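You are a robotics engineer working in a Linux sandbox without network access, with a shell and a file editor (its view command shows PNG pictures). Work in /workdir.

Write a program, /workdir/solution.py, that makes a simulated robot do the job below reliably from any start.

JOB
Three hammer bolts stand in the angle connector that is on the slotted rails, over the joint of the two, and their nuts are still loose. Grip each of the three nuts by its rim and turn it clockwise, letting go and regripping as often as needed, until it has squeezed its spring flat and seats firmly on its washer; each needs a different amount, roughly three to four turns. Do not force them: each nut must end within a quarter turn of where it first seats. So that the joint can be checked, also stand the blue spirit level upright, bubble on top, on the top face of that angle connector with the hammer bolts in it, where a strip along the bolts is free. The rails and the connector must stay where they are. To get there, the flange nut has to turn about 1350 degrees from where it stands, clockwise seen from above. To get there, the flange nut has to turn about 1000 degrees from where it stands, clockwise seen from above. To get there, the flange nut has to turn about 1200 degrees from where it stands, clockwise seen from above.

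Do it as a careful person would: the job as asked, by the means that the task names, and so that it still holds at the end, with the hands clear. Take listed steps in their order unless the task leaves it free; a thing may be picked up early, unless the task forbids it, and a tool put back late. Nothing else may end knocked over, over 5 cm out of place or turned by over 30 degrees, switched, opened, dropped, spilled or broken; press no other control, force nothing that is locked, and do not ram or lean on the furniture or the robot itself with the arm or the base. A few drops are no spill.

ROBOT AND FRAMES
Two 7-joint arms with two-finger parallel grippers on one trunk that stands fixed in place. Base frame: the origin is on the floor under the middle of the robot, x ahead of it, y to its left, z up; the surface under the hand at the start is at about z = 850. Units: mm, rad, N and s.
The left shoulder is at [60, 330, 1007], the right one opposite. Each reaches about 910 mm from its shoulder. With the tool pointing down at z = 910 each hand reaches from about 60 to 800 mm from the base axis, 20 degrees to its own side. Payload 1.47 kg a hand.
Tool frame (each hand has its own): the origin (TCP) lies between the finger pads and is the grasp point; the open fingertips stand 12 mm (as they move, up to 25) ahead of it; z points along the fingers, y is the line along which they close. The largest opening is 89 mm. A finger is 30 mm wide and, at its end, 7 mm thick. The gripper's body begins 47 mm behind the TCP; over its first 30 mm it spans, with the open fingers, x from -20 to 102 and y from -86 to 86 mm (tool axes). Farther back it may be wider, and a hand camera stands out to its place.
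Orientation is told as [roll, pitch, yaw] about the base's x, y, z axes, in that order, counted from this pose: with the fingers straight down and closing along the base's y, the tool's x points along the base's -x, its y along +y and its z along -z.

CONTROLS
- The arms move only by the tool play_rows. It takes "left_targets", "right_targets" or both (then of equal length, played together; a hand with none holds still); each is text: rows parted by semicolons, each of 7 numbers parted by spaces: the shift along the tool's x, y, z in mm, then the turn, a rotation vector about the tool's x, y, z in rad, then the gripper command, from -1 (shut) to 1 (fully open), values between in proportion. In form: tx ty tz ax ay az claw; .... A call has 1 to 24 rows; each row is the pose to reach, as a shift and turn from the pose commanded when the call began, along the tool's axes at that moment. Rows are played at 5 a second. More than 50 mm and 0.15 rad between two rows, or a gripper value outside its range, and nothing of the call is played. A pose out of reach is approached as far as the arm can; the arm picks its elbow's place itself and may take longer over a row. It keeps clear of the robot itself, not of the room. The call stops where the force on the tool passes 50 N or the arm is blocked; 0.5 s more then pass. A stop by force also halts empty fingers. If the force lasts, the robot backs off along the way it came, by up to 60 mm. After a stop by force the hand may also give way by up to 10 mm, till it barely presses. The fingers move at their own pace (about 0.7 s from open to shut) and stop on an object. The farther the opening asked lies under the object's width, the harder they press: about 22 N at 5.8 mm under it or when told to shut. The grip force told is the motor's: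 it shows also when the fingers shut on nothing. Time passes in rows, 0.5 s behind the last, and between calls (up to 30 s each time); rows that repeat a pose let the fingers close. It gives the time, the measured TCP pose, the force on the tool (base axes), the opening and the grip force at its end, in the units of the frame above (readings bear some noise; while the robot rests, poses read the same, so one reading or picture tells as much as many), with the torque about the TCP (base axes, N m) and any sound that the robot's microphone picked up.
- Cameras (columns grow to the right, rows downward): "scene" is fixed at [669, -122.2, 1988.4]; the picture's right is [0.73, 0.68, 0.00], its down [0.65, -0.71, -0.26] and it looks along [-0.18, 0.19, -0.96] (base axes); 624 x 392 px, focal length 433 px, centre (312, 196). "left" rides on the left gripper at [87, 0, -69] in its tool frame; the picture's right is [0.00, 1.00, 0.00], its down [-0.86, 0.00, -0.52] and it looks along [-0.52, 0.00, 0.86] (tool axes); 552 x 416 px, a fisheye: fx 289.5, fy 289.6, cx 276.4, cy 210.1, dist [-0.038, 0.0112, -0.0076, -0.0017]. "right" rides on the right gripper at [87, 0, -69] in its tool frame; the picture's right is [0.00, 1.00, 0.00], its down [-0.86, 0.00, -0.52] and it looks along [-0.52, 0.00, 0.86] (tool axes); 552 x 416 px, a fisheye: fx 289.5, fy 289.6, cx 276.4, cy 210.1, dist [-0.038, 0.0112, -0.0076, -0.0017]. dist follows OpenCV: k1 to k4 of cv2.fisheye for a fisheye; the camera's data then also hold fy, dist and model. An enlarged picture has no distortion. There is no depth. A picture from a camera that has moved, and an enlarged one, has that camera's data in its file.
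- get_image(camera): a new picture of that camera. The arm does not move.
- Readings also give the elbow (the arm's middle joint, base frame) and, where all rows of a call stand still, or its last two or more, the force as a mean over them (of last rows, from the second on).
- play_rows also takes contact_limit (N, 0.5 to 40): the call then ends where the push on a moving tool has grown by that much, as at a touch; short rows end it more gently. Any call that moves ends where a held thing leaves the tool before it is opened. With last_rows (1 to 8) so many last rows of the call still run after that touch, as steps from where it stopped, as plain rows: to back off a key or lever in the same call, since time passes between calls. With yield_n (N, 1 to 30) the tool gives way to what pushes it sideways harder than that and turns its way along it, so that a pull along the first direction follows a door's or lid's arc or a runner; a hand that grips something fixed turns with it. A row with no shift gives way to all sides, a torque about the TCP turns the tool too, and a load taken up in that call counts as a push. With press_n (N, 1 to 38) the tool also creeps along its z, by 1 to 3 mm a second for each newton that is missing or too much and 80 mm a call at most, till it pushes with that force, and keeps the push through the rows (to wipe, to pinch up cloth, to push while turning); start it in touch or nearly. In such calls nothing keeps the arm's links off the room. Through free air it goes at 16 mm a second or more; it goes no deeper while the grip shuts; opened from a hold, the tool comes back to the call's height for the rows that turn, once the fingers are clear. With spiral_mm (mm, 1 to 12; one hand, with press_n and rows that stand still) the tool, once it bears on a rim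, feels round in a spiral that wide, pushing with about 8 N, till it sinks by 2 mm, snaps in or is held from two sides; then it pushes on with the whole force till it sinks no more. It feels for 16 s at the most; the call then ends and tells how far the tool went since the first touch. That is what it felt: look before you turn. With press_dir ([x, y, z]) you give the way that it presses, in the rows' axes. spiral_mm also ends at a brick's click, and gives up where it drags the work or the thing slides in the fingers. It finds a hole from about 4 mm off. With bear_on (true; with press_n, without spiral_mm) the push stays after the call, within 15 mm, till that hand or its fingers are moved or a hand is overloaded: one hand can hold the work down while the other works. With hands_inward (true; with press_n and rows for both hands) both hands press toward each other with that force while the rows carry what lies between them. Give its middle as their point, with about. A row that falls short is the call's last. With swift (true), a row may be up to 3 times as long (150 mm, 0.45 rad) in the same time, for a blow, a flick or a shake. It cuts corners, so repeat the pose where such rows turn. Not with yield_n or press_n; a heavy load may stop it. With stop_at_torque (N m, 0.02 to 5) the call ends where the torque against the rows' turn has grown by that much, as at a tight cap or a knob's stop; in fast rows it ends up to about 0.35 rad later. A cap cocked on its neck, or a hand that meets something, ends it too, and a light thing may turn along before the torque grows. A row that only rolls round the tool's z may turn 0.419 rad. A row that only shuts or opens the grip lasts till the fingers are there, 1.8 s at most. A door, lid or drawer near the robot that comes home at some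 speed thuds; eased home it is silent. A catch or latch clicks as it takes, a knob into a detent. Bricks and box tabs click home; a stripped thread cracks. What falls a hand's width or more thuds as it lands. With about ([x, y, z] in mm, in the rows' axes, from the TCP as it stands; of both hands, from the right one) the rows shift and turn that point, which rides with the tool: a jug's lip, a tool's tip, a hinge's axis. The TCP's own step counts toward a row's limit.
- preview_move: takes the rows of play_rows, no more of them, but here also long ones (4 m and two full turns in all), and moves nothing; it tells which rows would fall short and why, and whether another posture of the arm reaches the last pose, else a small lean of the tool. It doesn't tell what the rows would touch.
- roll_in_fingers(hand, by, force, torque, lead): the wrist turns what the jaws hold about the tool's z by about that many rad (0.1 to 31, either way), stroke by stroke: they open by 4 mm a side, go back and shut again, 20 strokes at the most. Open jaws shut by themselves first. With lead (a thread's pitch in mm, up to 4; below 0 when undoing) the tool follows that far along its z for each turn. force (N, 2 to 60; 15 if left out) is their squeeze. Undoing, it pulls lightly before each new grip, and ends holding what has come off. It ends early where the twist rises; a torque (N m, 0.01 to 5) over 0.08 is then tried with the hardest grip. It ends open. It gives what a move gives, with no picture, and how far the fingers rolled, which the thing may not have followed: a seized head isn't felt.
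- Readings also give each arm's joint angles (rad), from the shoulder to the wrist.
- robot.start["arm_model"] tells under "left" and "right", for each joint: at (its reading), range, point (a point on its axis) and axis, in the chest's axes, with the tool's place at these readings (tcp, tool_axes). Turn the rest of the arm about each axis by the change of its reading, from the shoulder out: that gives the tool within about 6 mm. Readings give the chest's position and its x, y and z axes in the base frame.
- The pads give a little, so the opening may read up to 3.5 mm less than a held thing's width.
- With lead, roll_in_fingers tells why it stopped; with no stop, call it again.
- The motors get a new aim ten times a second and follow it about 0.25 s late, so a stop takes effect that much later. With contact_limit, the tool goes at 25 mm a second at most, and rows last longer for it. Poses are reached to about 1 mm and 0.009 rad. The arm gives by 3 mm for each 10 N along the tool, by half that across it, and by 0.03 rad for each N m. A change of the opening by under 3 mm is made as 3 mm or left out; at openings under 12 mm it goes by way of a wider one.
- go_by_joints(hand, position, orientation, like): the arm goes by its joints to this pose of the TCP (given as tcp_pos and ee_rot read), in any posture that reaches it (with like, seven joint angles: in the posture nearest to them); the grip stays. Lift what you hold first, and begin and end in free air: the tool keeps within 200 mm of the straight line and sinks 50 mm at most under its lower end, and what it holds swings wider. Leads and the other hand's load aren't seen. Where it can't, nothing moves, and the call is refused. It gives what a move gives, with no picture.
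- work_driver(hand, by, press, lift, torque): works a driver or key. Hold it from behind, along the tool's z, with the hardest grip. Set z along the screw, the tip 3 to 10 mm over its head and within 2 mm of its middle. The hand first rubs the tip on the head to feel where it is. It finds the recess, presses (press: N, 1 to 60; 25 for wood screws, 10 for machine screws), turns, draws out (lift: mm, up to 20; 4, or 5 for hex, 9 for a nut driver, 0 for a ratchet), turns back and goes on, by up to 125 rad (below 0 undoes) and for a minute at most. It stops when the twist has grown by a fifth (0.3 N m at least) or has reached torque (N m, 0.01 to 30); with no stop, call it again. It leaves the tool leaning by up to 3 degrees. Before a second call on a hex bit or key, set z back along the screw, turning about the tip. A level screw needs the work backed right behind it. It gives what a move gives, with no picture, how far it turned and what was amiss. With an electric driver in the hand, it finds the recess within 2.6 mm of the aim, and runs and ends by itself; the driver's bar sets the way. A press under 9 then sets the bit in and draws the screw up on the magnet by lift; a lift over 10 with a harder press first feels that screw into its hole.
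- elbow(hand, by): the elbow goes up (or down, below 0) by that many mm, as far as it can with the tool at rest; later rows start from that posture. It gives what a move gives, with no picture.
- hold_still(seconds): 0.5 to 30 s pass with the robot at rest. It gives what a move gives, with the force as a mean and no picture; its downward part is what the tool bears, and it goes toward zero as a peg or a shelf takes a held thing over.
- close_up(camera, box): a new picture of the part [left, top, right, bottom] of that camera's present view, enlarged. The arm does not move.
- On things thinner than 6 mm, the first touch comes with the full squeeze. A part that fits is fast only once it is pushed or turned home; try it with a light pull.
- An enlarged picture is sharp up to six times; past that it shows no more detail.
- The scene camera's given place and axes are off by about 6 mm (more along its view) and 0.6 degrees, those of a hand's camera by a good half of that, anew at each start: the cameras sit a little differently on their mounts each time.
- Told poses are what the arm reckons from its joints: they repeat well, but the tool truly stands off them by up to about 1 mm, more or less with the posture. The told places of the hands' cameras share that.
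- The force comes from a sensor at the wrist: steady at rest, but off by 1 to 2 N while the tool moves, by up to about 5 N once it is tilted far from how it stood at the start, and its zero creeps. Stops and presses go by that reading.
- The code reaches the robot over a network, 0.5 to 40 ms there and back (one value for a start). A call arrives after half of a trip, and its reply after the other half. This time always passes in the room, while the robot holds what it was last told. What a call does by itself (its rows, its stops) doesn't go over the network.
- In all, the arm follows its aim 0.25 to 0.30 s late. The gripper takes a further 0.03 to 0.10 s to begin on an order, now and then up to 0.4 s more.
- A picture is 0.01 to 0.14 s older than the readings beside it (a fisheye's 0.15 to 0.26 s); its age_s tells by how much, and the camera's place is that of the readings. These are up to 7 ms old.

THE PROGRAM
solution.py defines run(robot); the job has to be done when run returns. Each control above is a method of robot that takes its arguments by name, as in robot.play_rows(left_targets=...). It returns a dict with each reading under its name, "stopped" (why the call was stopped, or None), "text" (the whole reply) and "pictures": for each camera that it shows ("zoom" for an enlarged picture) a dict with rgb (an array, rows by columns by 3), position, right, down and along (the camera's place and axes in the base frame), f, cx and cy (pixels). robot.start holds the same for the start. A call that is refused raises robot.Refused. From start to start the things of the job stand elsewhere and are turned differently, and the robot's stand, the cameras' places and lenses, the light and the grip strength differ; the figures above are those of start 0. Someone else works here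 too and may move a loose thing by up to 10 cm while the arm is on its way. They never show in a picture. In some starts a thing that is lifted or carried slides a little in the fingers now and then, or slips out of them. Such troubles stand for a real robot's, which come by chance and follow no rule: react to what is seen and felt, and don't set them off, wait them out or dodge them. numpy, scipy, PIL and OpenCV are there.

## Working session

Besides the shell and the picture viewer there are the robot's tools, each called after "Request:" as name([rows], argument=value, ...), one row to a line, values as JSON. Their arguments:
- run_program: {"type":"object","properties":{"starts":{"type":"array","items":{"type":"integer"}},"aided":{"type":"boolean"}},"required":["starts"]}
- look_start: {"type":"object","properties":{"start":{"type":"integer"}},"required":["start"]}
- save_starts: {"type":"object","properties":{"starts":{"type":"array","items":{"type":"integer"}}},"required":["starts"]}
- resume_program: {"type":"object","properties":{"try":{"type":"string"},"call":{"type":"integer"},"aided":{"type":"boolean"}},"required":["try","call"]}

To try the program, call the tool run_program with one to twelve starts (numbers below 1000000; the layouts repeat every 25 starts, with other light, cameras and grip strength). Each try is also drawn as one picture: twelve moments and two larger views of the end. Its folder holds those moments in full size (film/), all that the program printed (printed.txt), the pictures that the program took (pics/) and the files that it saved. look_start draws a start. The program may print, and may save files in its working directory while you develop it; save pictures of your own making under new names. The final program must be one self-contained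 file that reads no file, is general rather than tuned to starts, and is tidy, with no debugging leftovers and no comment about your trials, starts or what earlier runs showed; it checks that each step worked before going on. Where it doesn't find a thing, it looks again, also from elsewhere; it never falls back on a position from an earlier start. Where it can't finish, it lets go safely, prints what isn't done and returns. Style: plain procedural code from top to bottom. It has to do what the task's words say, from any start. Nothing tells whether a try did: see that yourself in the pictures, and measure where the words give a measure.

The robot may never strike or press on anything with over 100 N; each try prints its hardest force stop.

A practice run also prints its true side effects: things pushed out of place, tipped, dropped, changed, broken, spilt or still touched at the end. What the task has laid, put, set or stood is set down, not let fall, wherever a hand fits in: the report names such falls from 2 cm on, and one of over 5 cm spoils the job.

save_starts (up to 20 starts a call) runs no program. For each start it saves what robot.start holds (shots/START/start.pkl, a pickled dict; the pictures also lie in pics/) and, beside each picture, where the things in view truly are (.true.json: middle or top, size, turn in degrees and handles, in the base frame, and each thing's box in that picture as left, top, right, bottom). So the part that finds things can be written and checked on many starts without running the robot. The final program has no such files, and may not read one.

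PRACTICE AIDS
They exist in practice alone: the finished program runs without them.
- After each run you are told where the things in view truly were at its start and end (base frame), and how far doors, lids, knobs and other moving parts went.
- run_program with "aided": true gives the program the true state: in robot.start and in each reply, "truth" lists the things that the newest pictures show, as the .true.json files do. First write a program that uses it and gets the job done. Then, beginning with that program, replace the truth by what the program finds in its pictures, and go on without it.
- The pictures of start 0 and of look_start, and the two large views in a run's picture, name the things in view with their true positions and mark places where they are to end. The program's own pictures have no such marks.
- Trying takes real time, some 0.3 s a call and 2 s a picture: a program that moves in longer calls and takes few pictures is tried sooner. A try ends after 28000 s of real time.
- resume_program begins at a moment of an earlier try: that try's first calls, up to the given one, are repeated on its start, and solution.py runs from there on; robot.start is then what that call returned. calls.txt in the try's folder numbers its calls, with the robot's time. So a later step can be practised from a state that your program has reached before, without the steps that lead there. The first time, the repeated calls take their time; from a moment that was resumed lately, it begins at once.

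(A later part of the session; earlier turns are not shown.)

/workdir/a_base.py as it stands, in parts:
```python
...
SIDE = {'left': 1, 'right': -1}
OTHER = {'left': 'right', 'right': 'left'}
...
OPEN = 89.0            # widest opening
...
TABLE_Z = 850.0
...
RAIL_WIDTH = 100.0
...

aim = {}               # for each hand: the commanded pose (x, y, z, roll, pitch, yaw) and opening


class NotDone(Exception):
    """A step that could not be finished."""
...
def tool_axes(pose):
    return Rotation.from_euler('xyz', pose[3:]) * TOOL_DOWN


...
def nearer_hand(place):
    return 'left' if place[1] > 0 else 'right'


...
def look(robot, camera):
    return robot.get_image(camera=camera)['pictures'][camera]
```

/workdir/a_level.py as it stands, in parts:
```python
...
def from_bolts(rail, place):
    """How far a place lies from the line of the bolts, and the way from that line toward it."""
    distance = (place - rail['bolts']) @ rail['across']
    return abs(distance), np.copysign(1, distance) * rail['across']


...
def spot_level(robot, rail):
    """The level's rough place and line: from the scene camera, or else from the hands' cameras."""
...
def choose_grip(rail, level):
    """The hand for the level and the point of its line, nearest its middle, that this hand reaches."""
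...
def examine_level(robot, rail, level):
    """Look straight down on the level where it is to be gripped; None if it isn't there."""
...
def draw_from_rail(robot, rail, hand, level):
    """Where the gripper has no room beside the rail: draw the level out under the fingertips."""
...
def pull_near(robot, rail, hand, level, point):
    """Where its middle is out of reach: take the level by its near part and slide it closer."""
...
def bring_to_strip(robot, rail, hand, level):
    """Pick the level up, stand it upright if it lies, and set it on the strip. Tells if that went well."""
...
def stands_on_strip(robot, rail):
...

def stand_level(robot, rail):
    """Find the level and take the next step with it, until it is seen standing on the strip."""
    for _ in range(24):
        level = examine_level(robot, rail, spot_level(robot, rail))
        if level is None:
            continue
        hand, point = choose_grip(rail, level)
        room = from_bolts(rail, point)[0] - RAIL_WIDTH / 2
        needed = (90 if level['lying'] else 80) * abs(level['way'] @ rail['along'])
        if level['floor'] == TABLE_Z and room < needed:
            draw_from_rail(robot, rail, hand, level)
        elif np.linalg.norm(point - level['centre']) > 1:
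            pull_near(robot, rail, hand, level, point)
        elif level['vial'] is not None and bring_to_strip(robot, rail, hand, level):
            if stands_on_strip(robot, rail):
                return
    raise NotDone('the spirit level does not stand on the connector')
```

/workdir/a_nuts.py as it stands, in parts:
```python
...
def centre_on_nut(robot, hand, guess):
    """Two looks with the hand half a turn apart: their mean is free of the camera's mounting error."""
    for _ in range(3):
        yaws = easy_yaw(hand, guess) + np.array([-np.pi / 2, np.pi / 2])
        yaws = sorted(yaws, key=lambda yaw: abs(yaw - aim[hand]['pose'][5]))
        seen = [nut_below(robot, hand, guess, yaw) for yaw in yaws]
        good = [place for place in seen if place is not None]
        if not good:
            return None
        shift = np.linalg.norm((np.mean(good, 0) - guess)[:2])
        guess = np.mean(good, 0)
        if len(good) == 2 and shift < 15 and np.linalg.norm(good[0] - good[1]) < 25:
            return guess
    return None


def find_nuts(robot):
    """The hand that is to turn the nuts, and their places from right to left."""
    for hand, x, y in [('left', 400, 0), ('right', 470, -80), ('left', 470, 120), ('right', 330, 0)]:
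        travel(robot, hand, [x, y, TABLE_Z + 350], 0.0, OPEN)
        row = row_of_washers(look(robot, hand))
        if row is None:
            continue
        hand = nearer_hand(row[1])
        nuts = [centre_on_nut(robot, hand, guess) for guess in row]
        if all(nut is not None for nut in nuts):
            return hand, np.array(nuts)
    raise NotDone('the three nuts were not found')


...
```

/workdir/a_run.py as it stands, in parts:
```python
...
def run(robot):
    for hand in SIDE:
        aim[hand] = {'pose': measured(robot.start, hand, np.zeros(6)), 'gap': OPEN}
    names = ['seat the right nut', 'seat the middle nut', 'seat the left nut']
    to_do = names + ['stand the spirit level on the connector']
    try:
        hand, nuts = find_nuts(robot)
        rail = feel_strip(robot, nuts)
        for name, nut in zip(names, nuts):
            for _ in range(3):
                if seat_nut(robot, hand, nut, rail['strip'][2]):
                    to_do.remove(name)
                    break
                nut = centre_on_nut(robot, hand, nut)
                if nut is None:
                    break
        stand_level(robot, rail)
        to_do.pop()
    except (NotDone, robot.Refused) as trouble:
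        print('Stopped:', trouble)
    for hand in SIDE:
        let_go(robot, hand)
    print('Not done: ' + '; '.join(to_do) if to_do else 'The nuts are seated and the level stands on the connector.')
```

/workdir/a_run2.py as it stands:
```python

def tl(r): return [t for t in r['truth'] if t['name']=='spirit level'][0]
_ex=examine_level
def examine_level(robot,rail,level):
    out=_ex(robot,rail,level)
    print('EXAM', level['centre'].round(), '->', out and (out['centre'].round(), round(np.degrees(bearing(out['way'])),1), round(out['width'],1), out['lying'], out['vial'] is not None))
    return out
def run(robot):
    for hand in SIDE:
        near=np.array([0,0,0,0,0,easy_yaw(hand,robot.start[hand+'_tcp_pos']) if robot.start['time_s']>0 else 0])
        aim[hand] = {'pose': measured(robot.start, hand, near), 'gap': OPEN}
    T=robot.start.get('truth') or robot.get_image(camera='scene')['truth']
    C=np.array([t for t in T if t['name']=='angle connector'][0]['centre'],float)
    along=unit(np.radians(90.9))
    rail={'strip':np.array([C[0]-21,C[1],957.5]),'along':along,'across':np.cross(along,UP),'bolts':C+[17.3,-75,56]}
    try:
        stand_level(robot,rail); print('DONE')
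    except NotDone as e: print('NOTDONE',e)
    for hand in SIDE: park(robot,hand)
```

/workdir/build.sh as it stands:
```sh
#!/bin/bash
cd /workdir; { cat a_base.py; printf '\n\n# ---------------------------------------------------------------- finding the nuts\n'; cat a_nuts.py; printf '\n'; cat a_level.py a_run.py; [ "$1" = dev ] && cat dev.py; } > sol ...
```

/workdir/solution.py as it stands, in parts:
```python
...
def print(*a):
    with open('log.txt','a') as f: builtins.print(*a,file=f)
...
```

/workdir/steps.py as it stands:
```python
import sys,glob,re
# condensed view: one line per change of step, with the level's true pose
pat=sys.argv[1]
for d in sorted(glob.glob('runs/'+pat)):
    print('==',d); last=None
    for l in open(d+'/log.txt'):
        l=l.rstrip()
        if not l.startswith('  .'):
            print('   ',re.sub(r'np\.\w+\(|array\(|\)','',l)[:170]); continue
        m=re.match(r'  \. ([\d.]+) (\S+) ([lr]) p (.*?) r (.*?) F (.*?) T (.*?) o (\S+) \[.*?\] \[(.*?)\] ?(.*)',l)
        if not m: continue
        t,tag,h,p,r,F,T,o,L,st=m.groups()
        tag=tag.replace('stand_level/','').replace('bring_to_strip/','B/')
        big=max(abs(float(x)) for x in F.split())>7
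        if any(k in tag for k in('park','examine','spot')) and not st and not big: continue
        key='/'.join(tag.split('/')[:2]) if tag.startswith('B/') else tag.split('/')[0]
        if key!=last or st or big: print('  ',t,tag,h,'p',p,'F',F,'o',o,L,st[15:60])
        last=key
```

Request:
run_program(starts=[55,80,38,63,45,46,49,105,88,34], aided=true)

```text
start 55: the program ran to its end; ended at 59 s after 43 calls; force stops 0; side effects: none; picture: runs/021_start55/film.png
truly, at the start (base frame, mm): flange nut middle [403.0, -102.0, 975.0], turned to 700.0 degrees (shut 0.0, open 2051.0); flange nut middle [401.0, -2.0, 974.0], turned to 1050.0 degrees (shut 0.0, open 2051.0); flange nut middle [400.0, 98.0, 975.0], turned to 850.0 degrees (shut 0.0, open 2051.0); spirit level middle [628.0, 37.0, 876.0], turned -88.0 degrees; angle connector middle [384.0, 73.0, 916.0], turned 90.0 degrees; sprung washer middle [400.0, 98.0, 961.0], slid to 8.0 (shut 0.0, open 18.0); hammer bolt middle [400.0, 98.0, 965.0], turned 90.0 degrees; sprung washer middle [401.0, -2.0, 961.0], slid to 8.0 (shut 0.0, open 18.0); hammer bolt middle [401.0, -2.0, 965.0], turned 91.0 degrees; sprung washer middle [403.0, -102.0, 961.0], slid to 8.0 (shut 0.0, open 18.0); hammer bolt middle [403.0, -102.0, 965.0], turned 91.0 degrees; slotted rail middle [400.0, 341.0, 900.0], turned 90.0 degrees; slotted rail middle [405.0, -242.0, 900.0], turned 91.0 degrees
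truly, at the end (base frame, mm): flange nut middle [403.0, -102.0, 975.0], turned to 700.0 degrees (shut 0.0, open 2051.0); flange nut middle [401.0, -2.0, 974.0], turned to 1050.0 degrees (shut 0.0, open 2051.0); flange nut middle [400.0, 98.0, 975.0], turned to 850.0 degrees (shut 0.0, open 2051.0); spirit level middle [363.0, 76.0, 984.0], turned -89.0 degrees; angle connector middle [384.0, 73.0, 916.0], turned 90.0 degrees; slotted rail middle [400.0, 341.0, 900.0], turned 90.0 degrees; impact wrench middle [527.0, -579.0, 993.0], turned -95.0 degrees; slotted rail middle [405.0, -242.0, 900.0], turned 91.0 degrees; pack release key middle [472.0, -574.0, 921.0], slid to -0.0 (shut 0.0, open 4.0); sprung washer middle [400.0, 98.0, 961.0], slid to 8.0 (shut 0.0, open 18.0); sprung washer middle [403.0, -102.0, 961.0], slid to 8.0 (shut 0.0, open 18.0); hammer bolt middle [400.0, 98.0, 965.0], turned 90.0 degrees; hammer bolt middle [403.0, -102.0, 965.0], turned 91.0 degrees
truly, parts that move: flange nut turns from 0 (shut) to 2051 (open) degrees: 700 at the start, 700 to 700 on the way, 700 at the end; flange nut turns from 0 (shut) to 2051 (open) degrees: 1050 at the start, 1050 to 1050 on the way, 1050 at the end; flange nut turns from 0 (shut) to 2051 (open) degrees: 850 at the start, 850 to 850 on the way, 850 at the end; sprung washer slides from 0 (shut) to 18 (open) mm: 8 at the start, 8 to 8 on the way, 8 at the end; direction switch slides from -5 (shut) to 5 (open) mm: 5 at the start, 5 to 5 on the way, 5 at the end; wrench trigger slides from 0 (shut) to 8 (open) mm: -0 at the start, -0 to -0 on the way, -0 at the end; pack release key slides from 0 (shut) to 4 (open) mm: -0 at the start, -0 to -0 on the way, -0 at the end

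start 80: the program ran to its end; ended at 57 s after 42 calls; force stops 0; side effects: none; picture: runs/021_start80/film.png
truly, at the start (base frame, mm): flange nut middle [403.0, -102.0, 975.0], turned to 700.0 degrees (shut 0.0, open 2051.0); flange nut middle [401.0, -2.0, 974.0], turned to 1050.0 degrees (shut 0.0, open 2051.0); flange nut middle [400.0, 98.0, 975.0], turned to 850.0 degrees (shut 0.0, open 2051.0); spirit level middle [628.0, 37.0, 876.0], turned -88.0 degrees; angle connector middle [384.0, 73.0, 916.0], turned 90.0 degrees; sprung washer middle [403.0, -102.0, 961.0], slid to 8.0 (shut 0.0, open 18.0); hammer bolt middle [403.0, -102.0, 965.0], turned 91.0 degrees; sprung washer middle [401.0, -2.0, 961.0], slid to 8.0 (shut 0.0, open 18.0); hammer bolt middle [401.0, -2.0, 965.0], turned 91.0 degrees; slotted rail middle [405.0, -242.0, 900.0], turned 91.0 degrees; sprung washer middle [400.0, 98.0, 961.0], slid to 8.0 (shut 0.0, open 18.0); hammer bolt middle [400.0, 98.0, 965.0], turned 90.0 degrees
truly, at the end (base frame, mm): flange nut middle [403.0, -102.0, 975.0], turned to 700.0 degrees (shut 0.0, open 2051.0); flange nut middle [401.0, -2.0, 974.0], turned to 1050.0 degrees (shut 0.0, open 2051.0); flange nut middle [400.0, 98.0, 975.0], turned to 850.0 degrees (shut 0.0, open 2051.0); spirit level middle [363.0, 71.0, 984.0], turned -89.0 degrees; angle connector middle [384.0, 73.0, 916.0], turned 90.0 degrees; slotted rail middle [400.0, 341.0, 900.0], turned 90.0 degrees; direction switch middle [517.0, -573.0, 1013.0], slid to 5.0 (shut -5.0, open 5.0); impact wrench middle [527.0, -579.0, 993.0], turned -95.0 degrees; slotted rail middle [405.0, -242.0, 900.0], turned 91.0 degrees; pack release key middle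 [472.0, -574.0, 921.0], slid to -0.0 (shut 0.0, open 4.0); sprung washer middle [403.0, -102.0, 961.0], slid to 8.0 (shut 0.0, open 18.0); sprung washer middle [400.0, 98.0, 961.0], slid to 8.0 (shut 0.0, open 18.0); hammer bolt middle [403.0, -102.0, 965.0], turned 91.0 degrees; hammer bolt middle [400.0, 98.0, 965.0], turned 90.0 degrees
truly, parts that move: flange nut turns from 0 (shut) to 2051 (open) degrees: 700 at the start, 700 to 700 on the way, 700 at the end; flange nut turns from 0 (shut) to 2051 (open) degrees: 1050 at the start, 1050 to 1050 on the way, 1050 at the end; flange nut turns from 0 (shut) to 2051 (open) degrees: 850 at the start, 850 to 850 on the way, 850 at the end; sprung washer slides from 0 (shut) to 18 (open) mm: 8 at the start, 8 to 8 on the way, 8 at the end; direction switch slides from -5 (shut) to 5 (open) mm: 5 at the start, 5 to 5 on the way, 5 at the end; wrench trigger slides from 0 (shut) to 8 (open) mm: -0 at the start, -0 to -0 on the way, -0 at the end; pack release key slides from 0 (shut) to 4 (open) mm: -0 at the start, -0 to -0 on the way, -0 at the end

start 38: the program ran to its end; ended at 84 s after 52 calls; force stops 0; side effects: spirit level tipped; spirit level on the floor; spirit level was dropped, not set down; picture: runs/021_start38/film.png
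truly, at the start (base frame, mm): flange nut middle [403.0, -52.0, 975.0], turned to 700.0 degrees (shut 0.0, open 2051.0); flange nut middle [401.0, 48.0, 974.0], turned to 1050.0 degrees (shut 0.0, open 2051.0); flange nut middle [400.0, 148.0, 975.0], turned to 850.0 degrees (shut 0.0, open 2051.0); spirit level middle [599.0, 272.0, 876.0], turned -64.0 degrees; angle connector middle [384.0, 123.0, 916.0], turned 90.0 degrees; sprung washer middle [403.0, -52.0, 961.0], slid to 8.0 (shut 0.0, open 18.0); hammer bolt middle [403.0, -52.0, 965.0], turned 91.0 degrees; sprung washer middle [401.0, 48.0, 961.0], slid to 8.0 (shut 0.0, open 18.0); hammer bolt middle [401.0, 48.0, 965.0], turned 91.0 degrees; sprung washer middle [400.0, 148.0, 961.0], slid to 8.0 (shut 0.0, open 18.0); hammer bolt middle [400.0, 148.0, 965.0], turned 90.0 degrees; slotted rail middle [405.0, -192.0, 900.0], turned 91.0 degrees
truly, at the end (base frame, mm): flange nut middle [403.0, -52.0, 975.0], turned to 700.0 degrees (shut 0.0, open 2051.0); flange nut middle [401.0, 48.0, 974.0], turned to 1050.0 degrees (shut 0.0, open 2051.0); flange nut middle [400.0, 148.0, 975.0], turned to 850.0 degrees (shut 0.0, open 2051.0); spirit level middle [343.0, 113.0, 11.0], turned -110.0 degrees; angle connector middle [384.0, 123.0, 916.0], turned 90.0 degrees; slotted rail middle [400.0, 391.0, 900.0], turned 90.0 degrees; impact wrench middle [527.0, -529.0, 993.0], turned -95.0 degrees; pack release key middle [472.0, -524.0, 921.0], slid to -0.0 (shut 0.0, open 4.0); sprung washer middle [400.0, 148.0, 961.0], slid to 8.0 (shut 0.0, open 18.0); hammer bolt middle [400.0, 148.0, 965.0], turned 90.0 degrees; slotted rail middle [405.0, -192.0, 900.0], turned 91.0 degrees
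truly, parts that move: flange nut turns from 0 (shut) to 2051 (open) degrees: 700 at the start, 700 to 700 on the way, 700 at the end; flange nut turns from 0 (shut) to 2051 (open) degrees: 1050 at the start, 1050 to 1050 on the way, 1050 at the end; flange nut turns from 0 (shut) to 2051 (open) degrees: 850 at the start, 850 to 850 on the way, 850 at the end; sprung washer slides from 0 (shut) to 18 (open) mm: 8 at the start, 8 to 8 on the way, 8 at the end; direction switch slides from -5 (shut) to 5 (open) mm: 5 at the start, 5 to 5 on the way, 5 at the end; wrench trigger slides from 0 (shut) to 8 (open) mm: -0 at the start, -0 to -0 on the way, -0 at the end; pack release key slides from 0 (shut) to 4 (open) mm: -0 at the start, -0 to -0 on the way, -0 at the end; deep socket turns from 0 (shut) to 360 (open) degrees: -0 at the start, -0 to -0 on the way, -0 at the end

start 63: the program ran to its end; ended at 61 s after 43 calls; force stops 0; side effects: none; picture: runs/021_start63/film.png
truly, at the start (base frame, mm): flange nut middle [403.0, -52.0, 975.0], turned to 700.0 degrees (shut 0.0, open 2051.0); flange nut middle [401.0, 48.0, 974.0], turned to 1050.0 degrees (shut 0.0, open 2051.0); flange nut middle [400.0, 148.0, 975.0], turned to 850.0 degrees (shut 0.0, open 2051.0); spirit level middle [599.0, 272.0, 876.0], turned -64.0 degrees; angle connector middle [384.0, 123.0, 916.0], turned 90.0 degrees; sprung washer middle [403.0, -52.0, 961.0], slid to 8.0 (shut 0.0, open 18.0); hammer bolt middle [403.0, -52.0, 965.0], turned 91.0 degrees; sprung washer middle [401.0, 48.0, 961.0], slid to 8.0 (shut 0.0, open 18.0); hammer bolt middle [401.0, 48.0, 965.0], turned 91.0 degrees; sprung washer middle [400.0, 148.0, 961.0], slid to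 8.0 (shut 0.0, open 18.0); slotted rail middle [405.0, -192.0, 900.0], turned 91.0 degrees; hammer bolt middle [400.0, 148.0, 965.0], turned 90.0 degrees
truly, at the end (base frame, mm): flange nut middle [403.0, -52.0, 975.0], turned to 700.0 degrees (shut 0.0, open 2051.0); flange nut middle [401.0, 48.0, 974.0], turned to 1050.0 degrees (shut 0.0, open 2051.0); flange nut middle [400.0, 148.0, 975.0], turned to 850.0 degrees (shut 0.0, open 2051.0); spirit level middle [362.0, 123.0, 984.0], turned -89.0 degrees; angle connector middle [384.0, 123.0, 916.0], turned 90.0 degrees; slotted rail middle [400.0, 391.0, 900.0], turned 90.0 degrees; impact wrench middle [527.0, -529.0, 993.0], turned -95.0 degrees; pack release key middle [472.0, -524.0, 921.0], slid to -0.0 (shut 0.0, open 4.0); sprung washer middle [400.0, 148.0, 961.0], slid to 8.0 (shut 0.0, open 18.0); hammer bolt middle [400.0, 148.0, 965.0], turned 90.0 degrees; slotted rail middle [405.0, -192.0, 900.0], turned 91.0 degrees; deep socket middle [639.0, -539.0, 1045.0], turned to -0.0 degrees (shut 0.0, open 360.0)
truly, parts that move: flange nut turns from 0 (shut) to 2051 (open) degrees: 700 at the start, 700 to 700 on the way, 700 at the end; flange nut turns from 0 (shut) to 2051 (open) degrees: 1050 at the start, 1050 to 1050 on the way, 1050 at the end; flange nut turns from 0 (shut) to 2051 (open) degrees: 850 at the start, 850 to 850 on the way, 850 at the end; sprung washer slides from 0 (shut) to 18 (open) mm: 8 at the start, 8 to 8 on the way, 8 at the end; direction switch slides from -5 (shut) to 5 (open) mm: 5 at the start, 5 to 5 on the way, 5 at the end; wrench trigger slides from 0 (shut) to 8 (open) mm: -0 at the start, -0 to -0 on the way, -0 at the end; pack release key slides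 from 0 (shut) to 4 (open) mm: -0 at the start, -0 to -0 on the way, -0 at the end; deep socket turns from 0 (shut) to 360 (open) degrees: -0 at the start, -0 to -0 on the way, -0 at the end

start 45: the program ran to its end; ended at 64 s after 44 calls; force stops 0; side effects: none; picture: runs/021_start45/film.png
truly, at the start (base frame, mm): flange nut middle [453.0, -52.0, 975.0], turned to 700.0 degrees (shut 0.0, open 2051.0); flange nut middle [451.0, 48.0, 974.0], turned to 1050.0 degrees (shut 0.0, open 2051.0); flange nut middle [450.0, 148.0, 975.0], turned to 850.0 degrees (shut 0.0, open 2051.0); spirit level middle [727.0, 218.0, 876.0], turned -117.0 degrees; angle connector middle [434.0, 123.0, 916.0], turned 90.0 degrees; sprung washer middle [453.0, -52.0, 961.0], slid to 8.0 (shut 0.0, open 18.0); hammer bolt middle [453.0, -52.0, 965.0], turned 91.0 degrees; sprung washer middle [450.0, 148.0, 961.0], slid to 8.0 (shut 0.0, open 18.0); hammer bolt middle [450.0, 148.0, 965.0], turned 90.0 degrees; sprung washer middle [451.0, 48.0, 961.0], slid to 8.0 (shut 0.0, open 18.0); hammer bolt middle [451.0, 48.0, 965.0], turned 91.0 degrees; slotted rail middle [455.0, -192.0, 900.0], turned 91.0 degrees; slotted rail middle [450.0, 391.0, 900.0], turned 90.0 degrees
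truly, at the end (base frame, mm): flange nut middle [453.0, -52.0, 975.0], turned to 700.0 degrees (shut 0.0, open 2051.0); flange nut middle [451.0, 48.0, 974.0], turned to 1050.0 degrees (shut 0.0, open 2051.0); flange nut middle [450.0, 148.0, 975.0], turned to 850.0 degrees (shut 0.0, open 2051.0); spirit level middle [414.0, 127.0, 984.0], turned -89.0 degrees; angle connector middle [434.0, 123.0, 916.0], turned 90.0 degrees; slotted rail middle [450.0, 391.0, 900.0], turned 90.0 degrees; impact wrench middle [577.0, -529.0, 993.0], turned -95.0 degrees; pack release key middle [522.0, -524.0, 921.0], slid to -0.0 (shut 0.0, open 4.0); sprung washer middle [450.0, 148.0, 961.0], slid to 8.0 (shut 0.0, open 18.0); hammer bolt middle [450.0, 148.0, 965.0], turned 90.0 degrees; slotted rail middle [455.0, -192.0, 900.0], turned 91.0 degrees
truly, parts that move: flange nut turns from 0 (shut) to 2051 (open) degrees: 700 at the start, 700 to 700 on the way, 700 at the end; flange nut turns from 0 (shut) to 2051 (open) degrees: 1050 at the start, 1050 to 1050 on the way, 1050 at the end; flange nut turns from 0 (shut) to 2051 (open) degrees: 850 at the start, 850 to 850 on the way, 850 at the end; sprung washer slides from 0 (shut) to 18 (open) mm: 8 at the start, 8 to 8 on the way, 8 at the end; direction switch slides from -5 (shut) to 5 (open) mm: 5 at the start, 5 to 5 on the way, 5 at the end; pack release key slides from 0 (shut) to 4 (open) mm: -0 at the start, -0 to -0 on the way, -0 at the end; wrench trigger slides from 0 (shut) to 8 (open) mm: -0 at the start, -0 to -0 on the way, -0 at the end

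start 46: the program ran to its end; ended at 122 s after 94 calls; force stops 0; side effects: none; picture: runs/021_start46/film.png
truly, at the start (base frame, mm): flange nut middle [453.0, -2.0, 975.0], turned to 700.0 degrees (shut 0.0, open 2051.0); flange nut middle [451.0, 98.0, 974.0], turned to 1050.0 degrees (shut 0.0, open 2051.0); flange nut middle [450.0, 198.0, 975.0], turned to 850.0 degrees (shut 0.0, open 2051.0); spirit level middle [724.0, 145.0, 876.0], turned -36.0 degrees; angle connector middle [434.0, 173.0, 916.0], turned 90.0 degrees; sprung washer middle [450.0, 198.0, 961.0], slid to 8.0 (shut 0.0, open 18.0); hammer bolt middle [450.0, 198.0, 965.0], turned 90.0 degrees; sprung washer middle [453.0, -2.0, 961.0], slid to 8.0 (shut 0.0, open 18.0); hammer bolt middle [453.0, -2.0, 965.0], turned 91.0 degrees; sprung washer middle [451.0, 98.0, 961.0], slid to 8.0 (shut 0.0, open 18.0); hammer bolt middle [451.0, 98.0, 965.0], turned 91.0 degrees; slotted rail middle [455.0, -142.0, 900.0], turned 91.0 degrees; slotted rail middle [450.0, 441.0, 900.0], turned 90.0 degrees
truly, at the end (base frame, mm): flange nut middle [453.0, -2.0, 975.0], turned to 700.0 degrees (shut 0.0, open 2051.0); flange nut middle [451.0, 98.0, 974.0], turned to 1050.0 degrees (shut 0.0, open 2051.0); flange nut middle [450.0, 198.0, 975.0], turned to 850.0 degrees (shut 0.0, open 2051.0); spirit level middle [414.0, 176.0, 984.0], turned -89.0 degrees; angle connector middle [434.0, 173.0, 916.0], turned 90.0 degrees; slotted rail middle [450.0, 441.0, 900.0], turned 90.0 degrees; impact wrench middle [577.0, -479.0, 993.0], turned -95.0 degrees; sprung washer middle [450.0, 198.0, 961.0], slid to 8.0 (shut 0.0, open 18.0); hammer bolt middle [450.0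, 198.0, 965.0], turned 90.0 degrees; pack release key middle [522.0, -474.0, 921.0], slid to -0.0 (shut 0.0, open 4.0)
truly, parts that move: flange nut turns from 0 (shut) to 2051 (open) degrees: 700 at the start, 700 to 700 on the way, 700 at the end; flange nut turns from 0 (shut) to 2051 (open) degrees: 1050 at the start, 1050 to 1050 on the way, 1050 at the end; flange nut turns from 0 (shut) to 2051 (open) degrees: 850 at the start, 850 to 850 on the way, 850 at the end; sprung washer slides from 0 (shut) to 18 (open) mm: 8 at the start, 8 to 8 on the way, 8 at the end; direction switch slides from -5 (shut) to 5 (open) mm: 5 at the start, 5 to 5 on the way, 5 at the end; pack release key slides from 0 (shut) to 4 (open) mm: -0 at the start, -0 to -0 on the way, -0 at the end; wrench trigger slides from 0 (shut) to 8 (open) mm: -0 at the start, -0 to -0 on the way, -0 at the end

start 49: the program ran to its end; ended at 116 s after 63 calls; force stops 0; side effects: none; picture: runs/021_start49/film.png
truly, at the start (base frame, mm): flange nut middle [453.0, -52.0, 975.0], turned to 700.0 degrees (shut 0.0, open 2051.0); flange nut middle [451.0, 48.0, 974.0], turned to 1050.0 degrees (shut 0.0, open 2051.0); flange nut middle [450.0, 148.0, 975.0], turned to 850.0 degrees (shut 0.0, open 2051.0); spirit level middle [599.0, -46.0, 876.0], turned 98.0 degrees; angle connector middle [434.0, 123.0, 916.0], turned 90.0 degrees; sprung washer middle [453.0, -52.0, 961.0], slid to 8.0 (shut 0.0, open 18.0); hammer bolt middle [453.0, -52.0, 965.0], turned 91.0 degrees; sprung washer middle [451.0, 48.0, 961.0], slid to 8.0 (shut 0.0, open 18.0); hammer bolt middle [451.0, 48.0, 965.0], turned 91.0 degrees; slotted rail middle [455.0, -192.0, 900.0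], turned 91.0 degrees; sprung washer middle [450.0, 148.0, 961.0], slid to 8.0 (shut 0.0, open 18.0); hammer bolt middle [450.0, 148.0, 965.0], turned 90.0 degrees
truly, at the end (base frame, mm): flange nut middle [453.0, -52.0, 975.0], turned to 700.0 degrees (shut 0.0, open 2051.0); flange nut middle [451.0, 48.0, 974.0], turned to 1050.0 degrees (shut 0.0, open 2051.0); flange nut middle [449.0, 148.0, 975.0], turned to 850.0 degrees (shut 0.0, open 2051.0); spirit level middle [414.0, 127.0, 984.0], turned -89.0 degrees; angle connector middle [434.0, 123.0, 916.0], turned 90.0 degrees; slotted rail middle [450.0, 391.0, 900.0], turned 90.0 degrees; direction switch middle [567.0, -523.0, 1013.0], slid to 5.0 (shut -5.0, open 5.0); impact wrench middle [577.0, -529.0, 993.0], turned -95.0 degrees; pack release key middle [522.0, -524.0, 921.0], slid to -0.0 (shut 0.0, open 4.0); sprung washer middle [449.0, 148.0, 961.0], slid to 8.0 (shut 0.0, open 18.0); hammer bolt middle [449.0, 148.0, 965.0], turned 90.0 degrees; slotted rail middle [455.0, -192.0, 900.0], turned 91.0 degrees
truly, parts that move: flange nut turns from 0 (shut) to 2051 (open) degrees: 700 at the start, 700 to 700 on the way, 700 at the end; flange nut turns from 0 (shut) to 2051 (open) degrees: 1050 at the start, 1050 to 1050 on the way, 1050 at the end; flange nut turns from 0 (shut) to 2051 (open) degrees: 850 at the start, 850 to 850 on the way, 850 at the end; sprung washer slides from 0 (shut) to 18 (open) mm: 8 at the start, -0 to 8 on the way, 8 at the end; direction switch slides from -5 (shut) to 5 (open) mm: 5 at the start, 5 to 5 on the way, 5 at the end; pack release key slides from 0 (shut) to 4 (open) mm: -0 at the start, -0 to -0 on the way, -0 at the end; wrench trigger slides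 from 0 (shut) to 8 (open) mm: -0 at the start, -0 to -0 on the way, -0 at the end; flange nut turns from 0 (shut) to 3703 (open) degrees: -0 at the start, -0 to -0 on the way, -0 at the end

start 105: the program ran to its end; ended at 62 s after 43 calls; force stops 0; side effects: none; picture: runs/021_start105/film.png
truly, at the start (base frame, mm): flange nut middle [403.0, -102.0, 975.0], turned to 700.0 degrees (shut 0.0, open 2051.0); flange nut middle [401.0, -2.0, 974.0], turned to 1050.0 degrees (shut 0.0, open 2051.0); flange nut middle [400.0, 98.0, 975.0], turned to 850.0 degrees (shut 0.0, open 2051.0); spirit level middle [628.0, 37.0, 876.0], turned -88.0 degrees; angle connector middle [384.0, 73.0, 916.0], turned 90.0 degrees; sprung washer middle [400.0, 98.0, 961.0], slid to 8.0 (shut 0.0, open 18.0); hammer bolt middle [400.0, 98.0, 965.0], turned 90.0 degrees; sprung washer middle [403.0, -102.0, 961.0], slid to 8.0 (shut 0.0, open 18.0); hammer bolt middle [403.0, -102.0, 965.0], turned 91.0 degrees; sprung washer middle [401.0, -2.0, 961.0], slid to 8.0 (shut 0.0, open 18.0); hammer bolt middle [401.0, -2.0, 965.0], turned 91.0 degrees; slotted rail middle [405.0, -242.0, 900.0], turned 91.0 degrees; slotted rail middle [400.0, 341.0, 900.0], turned 90.0 degrees
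truly, at the end (base frame, mm): flange nut middle [403.0, -102.0, 975.0], turned to 700.0 degrees (shut 0.0, open 2051.0); flange nut middle [401.0, -2.0, 974.0], turned to 1050.0 degrees (shut 0.0, open 2051.0); flange nut middle [400.0, 98.0, 975.0], turned to 850.0 degrees (shut 0.0, open 2051.0); spirit level middle [364.0, 73.0, 984.0], turned -89.0 degrees; angle connector middle [384.0, 73.0, 916.0], turned 90.0 degrees; slotted rail middle [400.0, 341.0, 900.0], turned 90.0 degrees; impact wrench middle [527.0, -579.0, 993.0], turned -95.0 degrees; slotted rail middle [405.0, -242.0, 900.0], turned 91.0 degrees; pack release key middle [472.0, -574.0, 921.0], slid to -0.0 (shut 0.0, open 4.0); sprung washer middle [403.0, -102.0, 961.0], slid to 8.0 (shut 0.0, open 18.0); hammer bolt middle [403.0, -102.0, 965.0], turned 91.0 degrees; sprung washer middle [400.0, 98.0, 961.0], slid to 8.0 (shut 0.0, open 18.0); hammer bolt middle [400.0, 98.0, 965.0], turned 90.0 degrees
truly, parts that move: flange nut turns from 0 (shut) to 2051 (open) degrees: 700 at the start, 700 to 700 on the way, 700 at the end; flange nut turns from 0 (shut) to 2051 (open) degrees: 1050 at the start, 1050 to 1050 on the way, 1050 at the end; flange nut turns from 0 (shut) to 2051 (open) degrees: 850 at the start, 850 to 850 on the way, 850 at the end; sprung washer slides from 0 (shut) to 18 (open) mm: 8 at the start, 8 to 8 on the way, 8 at the end; direction switch slides from -5 (shut) to 5 (open) mm: 5 at the start, 5 to 5 on the way, 5 at the end; wrench trigger slides from 0 (shut) to 8 (open) mm: -0 at the start, -0 to -0 on the way, -0 at the end; pack release key slides from 0 (shut) to 4 (open) mm: -0 at the start, -0 to -0 on the way, -0 at the end

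start 88: the program ran to its end; ended at 61 s after 43 calls; force stops 0; side effects: none; picture: runs/021_start88/film.png
truly, at the start (base frame, mm): flange nut middle [403.0, -52.0, 975.0], turned to 700.0 degrees (shut 0.0, open 2051.0); flange nut middle [401.0, 48.0, 974.0], turned to 1050.0 degrees (shut 0.0, open 2051.0); flange nut middle [400.0, 148.0, 975.0], turned to 850.0 degrees (shut 0.0, open 2051.0); spirit level middle [599.0, 272.0, 876.0], turned -64.0 degrees; angle connector middle [384.0, 123.0, 916.0], turned 90.0 degrees; sprung washer middle [403.0, -52.0, 961.0], slid to 8.0 (shut 0.0, open 18.0); hammer bolt middle [403.0, -52.0, 965.0], turned 91.0 degrees; sprung washer middle [401.0, 48.0, 961.0], slid to 8.0 (shut 0.0, open 18.0); hammer bolt middle [401.0, 48.0, 965.0], turned 91.0 degrees; sprung washer middle [400.0, 148.0, 961.0], slid to 8.0 (shut 0.0, open 18.0); hammer bolt middle [400.0, 148.0, 965.0], turned 90.0 degrees; slotted rail middle [405.0, -192.0, 900.0], turned 91.0 degrees
truly, at the end (base frame, mm): flange nut middle [403.0, -52.0, 975.0], turned to 700.0 degrees (shut 0.0, open 2051.0); flange nut middle [401.0, 48.0, 974.0], turned to 1050.0 degrees (shut 0.0, open 2051.0); flange nut middle [400.0, 148.0, 975.0], turned to 850.0 degrees (shut 0.0, open 2051.0); spirit level middle [363.0, 121.0, 984.0], turned -89.0 degrees; angle connector middle [384.0, 123.0, 916.0], turned 90.0 degrees; slotted rail middle [400.0, 391.0, 900.0], turned 90.0 degrees; impact wrench middle [527.0, -529.0, 993.0], turned -95.0 degrees; pack release key middle [472.0, -524.0, 921.0], slid to -0.0 (shut 0.0, open 4.0); sprung washer middle [400.0, 148.0, 961.0], slid to 8.0 (shut 0.0, open 18.0); hammer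 bolt middle [400.0, 148.0, 965.0], turned 90.0 degrees; slotted rail middle [405.0, -192.0, 900.0], turned 91.0 degrees; deep socket middle [639.0, -539.0, 1045.0], turned to -0.0 degrees (shut 0.0, open 360.0)
truly, parts that move: flange nut turns from 0 (shut) to 2051 (open) degrees: 700 at the start, 700 to 700 on the way, 700 at the end; flange nut turns from 0 (shut) to 2051 (open) degrees: 1050 at the start, 1050 to 1050 on the way, 1050 at the end; flange nut turns from 0 (shut) to 2051 (open) degrees: 850 at the start, 850 to 850 on the way, 850 at the end; sprung washer slides from 0 (shut) to 18 (open) mm: 8 at the start, 8 to 8 on the way, 8 at the end; direction switch slides from -5 (shut) to 5 (open) mm: 5 at the start, 5 to 5 on the way, 5 at the end; wrench trigger slides from 0 (shut) to 8 (open) mm: -0 at the start, -0 to -0 on the way, -0 at the end; pack release key slides from 0 (shut) to 4 (open) mm: -0 at the start, -0 to -0 on the way, -0 at the end; deep socket turns from 0 (shut) to 360 (open) degrees: -0 at the start, -0 to -0 on the way, -0 at the end

start 34: the program ran to its end; ended at 68 s after 44 calls; force stops 0; side effects: none; picture: runs/021_start34/film.png
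truly, at the start (base frame, mm): flange nut middle [453.0, -52.0, 975.0], turned to 700.0 degrees (shut 0.0, open 2051.0); flange nut middle [451.0, 48.0, 974.0], turned to 1050.0 degrees (shut 0.0, open 2051.0); flange nut middle [450.0, 148.0, 975.0], turned to 850.0 degrees (shut 0.0, open 2051.0); spirit level middle [601.0, -37.0, 876.0], turned 87.0 degrees; angle connector middle [434.0, 123.0, 916.0], turned 90.0 degrees; sprung washer middle [450.0, 148.0, 961.0], slid to 8.0 (shut 0.0, open 18.0); hammer bolt middle [450.0, 148.0, 965.0], turned 90.0 degrees; sprung washer middle [451.0, 48.0, 961.0], slid to 8.0 (shut 0.0, open 18.0); hammer bolt middle [451.0, 48.0, 965.0], turned 91.0 degrees; sprung washer middle [453.0, -52.0, 961.0], slid to 8.0 (shut 0.0, open 18.0); hammer bolt middle [453.0, -52.0, 965.0], turned 91.0 degrees; slotted rail middle [450.0, 391.0, 900.0], turned 90.0 degrees; slotted rail middle [455.0, -192.0, 900.0], turned 91.0 degrees
truly, at the end (base frame, mm): flange nut middle [453.0, -52.0, 975.0], turned to 700.0 degrees (shut 0.0, open 2051.0); flange nut middle [451.0, 48.0, 974.0], turned to 1050.0 degrees (shut 0.0, open 2051.0); flange nut middle [450.0, 148.0, 975.0], turned to 850.0 degrees (shut 0.0, open 2051.0); spirit level middle [413.0, 122.0, 984.0], turned 91.0 degrees; angle connector middle [434.0, 123.0, 916.0], turned 90.0 degrees; slotted rail middle [450.0, 391.0, 900.0], turned 90.0 degrees; direction switch middle [566.0, -523.0, 1013.0], slid to 5.0 (shut -5.0, open 5.0); impact wrench middle [577.0, -529.0, 993.0], turned -95.0 degrees; pack release key middle [522.0, -524.0, 921.0], slid to -0.0 (shut 0.0, open 4.0); sprung washer middle [450.0, 148.0, 961.0], slid to 8.0 (shut 0.0, open 18.0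); hammer bolt middle [450.0, 148.0, 965.0], turned 90.0 degrees; slotted rail middle [455.0, -192.0, 900.0], turned 91.0 degrees
truly, parts that move: flange nut turns from 0 (shut) to 2051 (open) degrees: 700 at the start, 700 to 700 on the way, 700 at the end; flange nut turns from 0 (shut) to 2051 (open) degrees: 1050 at the start, 1050 to 1050 on the way, 1050 at the end; flange nut turns from 0 (shut) to 2051 (open) degrees: 850 at the start, 850 to 850 on the way, 850 at the end; sprung washer slides from 0 (shut) to 18 (open) mm: 8 at the start, -0 to 8 on the way, 8 at the end; direction switch slides from -5 (shut) to 5 (open) mm: 5 at the start, 5 to 5 on the way, 5 at the end; pack release key slides from 0 (shut) to 4 (open) mm: -0 at the start, -0 to -0 on the way, -0 at the end; wrench trigger slides from 0 (shut) to 8 (open) mm: -0 at the start, -0 to -0 on the way, -0 at the end; flange nut turns from 0 (shut) to 3703 (open) degrees: -0 at the start, -0 to -0 on the way, -0 at the end
```

```bash
cd /workdir && python steps.py "021_*" | grep -E "==|DROP|EXAM|draw|pull|put_back|hand_over|left the|NOTD" | cut -c1-140
```

```text
== runs/021_start105
    EXAM [620.  49. 875.] -> ([625.,  38., 902.], 91.5, 22.6, np.False_, True
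    DROPPED at [ 363.   73. 1047.] goal [ 363.   73. 1070.] [([365.0, 72.0, 984.0], -89.0, 0]
    EXAM [360.  86. 982.] -> ([ 362.,   72., 1010.], 90.4, 24.0, np.False_, True
    EXAM [363.  73. 958.] -> ([ 361.,   73., 1010.], 90.2, 24.1, np.False_, True
== runs/021_start34
    EXAM [599. -42. 875.] -> ([607., -40., 902.], 86.7, 22.0, np.False_, True
    DROPPED at [ 413.  123. 1063.] goal [ 413.  123. 1070.] [([413.0, 127.0, 984.0], 91.0, 0]
    EXAM [410. 126. 982.] -> ([ 417.,  127., 1010.], 91.0, 23.2, np.False_, True
    EXAM [413. 123. 958.] -> ([ 417.,  122., 1010.], 91.0, 23.5, np.False_, True
== runs/021_start38
    EXAM [589. 268. 875.] -> ([603., 269., 902.], 116.0, 22.2, np.False_, True
   21.5 B/lift_level/put_back/put_back/set_down l p 602.3 269.2 910.6 F 0.3 -0.3 -0.9 o 22.1 (599, 273, 876, -64, 0) 2 (left hand): the forc
    EXAM [589. 269. 875.] -> ([602., 270., 902.], 116.4, 22.1, np.False_, True
    DROPPED at [ 384.  136. 1069.] goal [ 363.  123. 1070.] [([343.0, 113.0, 11.0], -110.0, 90]
    NOTDONE the spirit level was not found
== runs/021_start45
    EXAM [726. 210. 875.] -> ([727., 215., 902.], 62.9, 24.1, np.False_, True
    DROPPED at [ 413.  123. 1062.] goal [ 413.  123. 1070.] [([414.0, 126.0, 984.0], -89.0, 0]
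    EXAM [416. 115. 982.] -> ([ 413.,  122., 1010.], 90.7, 25.7, np.False_, True
    EXAM [413. 123. 958.] -> ([ 413.,  123., 1010.], 91.0, 25.2, np.False_, True
== runs/021_start46
    EXAM [722. 155. 875.] -> ([732., 143., 902.], 143.8, 21.8, np.False_, True
   11.2 pull_near/grip_level/travel l p 631.8 183.8 1055.3 F 0.0 -0.1 0.0 o 45.8 (724, 145, 876, -36, 0) 
    EXAM [644. 160. 875.] -> ([655., 149., 902.], 91.5, 22.3, np.False_, True
    DROPPED at [ 413.  173. 1056.] goal [ 413.  173. 1070.] [([414.0, 176.0, 984.0], -89.0, 0]
    EXAM [408. 185. 982.] -> ([ 421.,  173., 1010.], 90.9, 22.9, np.False_, True
    EXAM [408. 185. 982.] -> ([ 421.,  173., 1010.], 90.9, 22.9, np.False_, True
    EXAM [408. 185. 982.] -> ([ 421.,  173., 1010.], 91.0, 22.9, np.False_, True
    EXAM [408. 185. 982.] -> ([ 421.,  173., 1010.], 90.9, 22.9, np.False_, True
    EXAM [408. 185. 982.] -> ([ 421.,  173., 1010.], 90.9, 22.9, np.False_, True
    EXAM [408. 186. 982.] -> ([ 421.,  173., 1010.], 90.9, 22.9, np.False_, True
    NOTDONE the spirit level does not stand on the connector
== runs/021_start49
    EXAM [610. -48. 875.] -> ([600., -42., 902.], 98.5, 25.9, np.False_, True
    DROPPED at [ 454.   87. 1067.] goal [ 413.  123. 1070.] [([448.0, 87.0, 1017.0], 92.0, 0]
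    EXAM [459.  87. 982.] -> ([ 444.,   90., 1010.], 91.4, 31.7, np.False_, True
    EXAM [395. -61. 982.] -> ([397.,  90., 980.], 86.9, 50.8, np.True_, True
   69.7 B/hand_over/carry/carry l p 518.9 104.6 1081.3 F -0.6 0.2 -4.2 o 51.8 (542, 83, 1066, -44, 90) 
    EXAM [413. 123. 958.] -> ([ 414.,  128., 1010.], 90.6, 24.5, np.False_, True
== runs/021_start55
    EXAM [622.  35. 875.] -> ([632.,  35., 902.], 91.2, 22.1, np.False_, True
    DROPPED at [ 363.   73. 1041.] goal [ 363.   73. 1070.] [([363.0, 74.0, 984.0], -89.0, 0]
    EXAM [354.  73. 982.] -> ([ 365.,   71., 1010.], 90.0, 23.0, np.False_, True
    EXAM [363.  73. 958.] -> ([ 366.,   74., 1010.], 90.0, 23.0, np.False_, True
== runs/021_start63
    EXAM [600. 266. 875.] -> ([601., 274., 902.], 115.5, 22.1, np.False_, True
    DROPPED at [ 363.  123. 1042.] goal [ 363.  123. 1070.] [([363.0, 122.0, 984.0], -89.0, 0]
    EXAM [364. 115. 982.] -> ([ 366.,  123., 1010.], 90.0, 23.0, np.False_, True
    EXAM [363. 123. 958.] -> ([ 366.,  125., 1010.], 90.0, 24.0, np.False_, True
== runs/021_start80
    EXAM [636.  24. 875.] -> ([631.,  40., 902.], 91.3, 24.1, np.False_, True
    DROPPED at [ 363.   73. 1069.] goal [ 363.   73. 1070.] [([363.0, 70.0, 984.0], -89.0, 0]
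    EXAM [365.  61. 982.] -> ([ 366.,   71., 1010.], 90.0, 24.0, np.False_, True
    EXAM [363.  73. 958.] -> ([ 365.,   74., 1010.], 90.3, 23.5, np.False_, True
== runs/021_start88
    EXAM [604. 268. 875.] -> ([599., 274., 902.], 116.1, 23.0, np.False_, True
    DROPPED at [ 363.  123. 1038.] goal [ 363.  123. 1070.] [([363.0, 122.0, 984.0], -89.0, 0]
    EXAM [368. 116. 982.] -> ([ 364.,  123., 1010.], 91.0, 24.3, np.False_, True
    EXAM [363. 123. 958.] -> ([ 364.,  124., 1010.], 91.2, 23.6, np.False_, True
```

```bash
cd /workdir && python - <<'E'
s=open('a_base.py').read()
s=s.replace("""aim = {}               # for each hand: the commanded pose (x, y, z, roll, pitch, yaw) and opening
""","""aim = {}               # for each hand: the commanded pose (x, y, z, roll, pitch, yaw) and opening
mount = {}             # for each hand: how far its camera sits from its told place, in the tool's axes
""")
s=s.replace("""    return robot.get_image(camera=camera)['pictures'][camera]
""","""    picture = robot.get_image(camera=camera)['pictures'][camera]
    shift = tool_axes(aim[camera]['pose']).apply(mount[camera]) if camera in mount else 0
    return dict(picture, position=np.asarray(picture['position']) + shift)
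""")
open('a_base.py','w').write(s)
s=open('a_nuts.py').read()
s=s.replace('''"""Two looks with the hand half a turn apart: their mean is free of the camera's mounting error."""''','''"""Two looks, the hand half a turn apart: their mean is the nut's axis, the rest the camera's error."""''')
s=s.replace("""< 25:
            return guess
""","""< 25:
            mount[hand] += tool_axes(aim[hand]['pose']).inv().apply(guess - good[1])
            return guess
""")
s=s.replace("""        hand = nearer_hand(row[1])
        nuts = [centre_on_nut(robot, hand, guess) for guess in row]
        if all(nut is not None for nut in nuts):
            return hand, np.array(nuts)
""","""        hand = nearer_hand(row[1])
        nuts = [centre_on_nut(robot, hand, guess) for guess in row]
        if all(nut is not None for nut in nuts):
            centre_on_nut(robot, OTHER[hand], nuts[1 - SIDE[hand]])     # to correct that camera, too
            return hand, np.array(nuts)
""")
open('a_nuts.py','w').write(s)
s=open('a_run.py').read()
s=s.replace("""'gap': OPEN}
""","""'gap': OPEN}
        mount[hand] = np.zeros(3)
""")
open('a_run.py','w').write(s)
s=open('a_run2.py').read()
s=s.replace("""'gap': OPEN}
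""","""'gap': OPEN}
        mount[hand] = np.zeros(3)
""").replace("""    try:
""","""    if robot.start['time_s']==0:
        for hand,d in (('right',[19,-175,56]),('left',[16,25,56])):
            print('CAL',hand,centre_on_nut(robot,hand,C+d)-(C+d),mount[hand].round(1))
    try:
""")
open('a_run2.py','w').write(s)
s=open('a_level.py').read()
old=s[s.index("def stand_level"):]
new='''def stand_level(robot, rail):
    """Find the level and take the next step with it, until it is seen standing on the strip."""
    misses = 0
    for _ in range(24):
        level = examine_level(robot, rail, spot_level(robot, rail))
        if level is None:
            continue
        hand, point = choose_grip(rail, level)
        room = from_bolts(rail, point)[0] - RAIL_WIDTH / 2
        needed = (90 if level['lying'] else 80) * abs(level['way'] @ rail['along'])
        if level['floor'] == TABLE_Z and room < needed:
            draw_from_rail(robot, rail, hand, level)
        elif np.linalg.norm(point - level['centre']) > 1:
            pull_near(robot, rail, hand, level, point)
        elif level['vial'] is not None:
            if level['floor'] > TABLE_Z:        # a bolt may be in a finger's way
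                level['centre'] += (0, 20, -20)[misses % 3] * level['way']
                misses += 1
            if bring_to_strip(robot, rail, hand, level) and stands_on_strip(robot, rail):
                return
    raise NotDone('the spirit level does not stand on the connector')
'''
s=s.replace(old,new)
open('a_level.py','w').write(s)
E
./build.sh dev; sed -i "s/^        hand, nuts = find_nuts(robot)/        hand, nuts = find_nuts(robot); print('NUTS',hand,nuts.round(1).tolist(),{h:m.round(1).tolist() for h,m in mount.items()})/; s/^        rail = feel_strip(robot, nuts)/        rail = feel_strip(robot, nuts); print('STRIP',rail['strip'].round(1))/" solution.py
```

```text
670 solution.py
```

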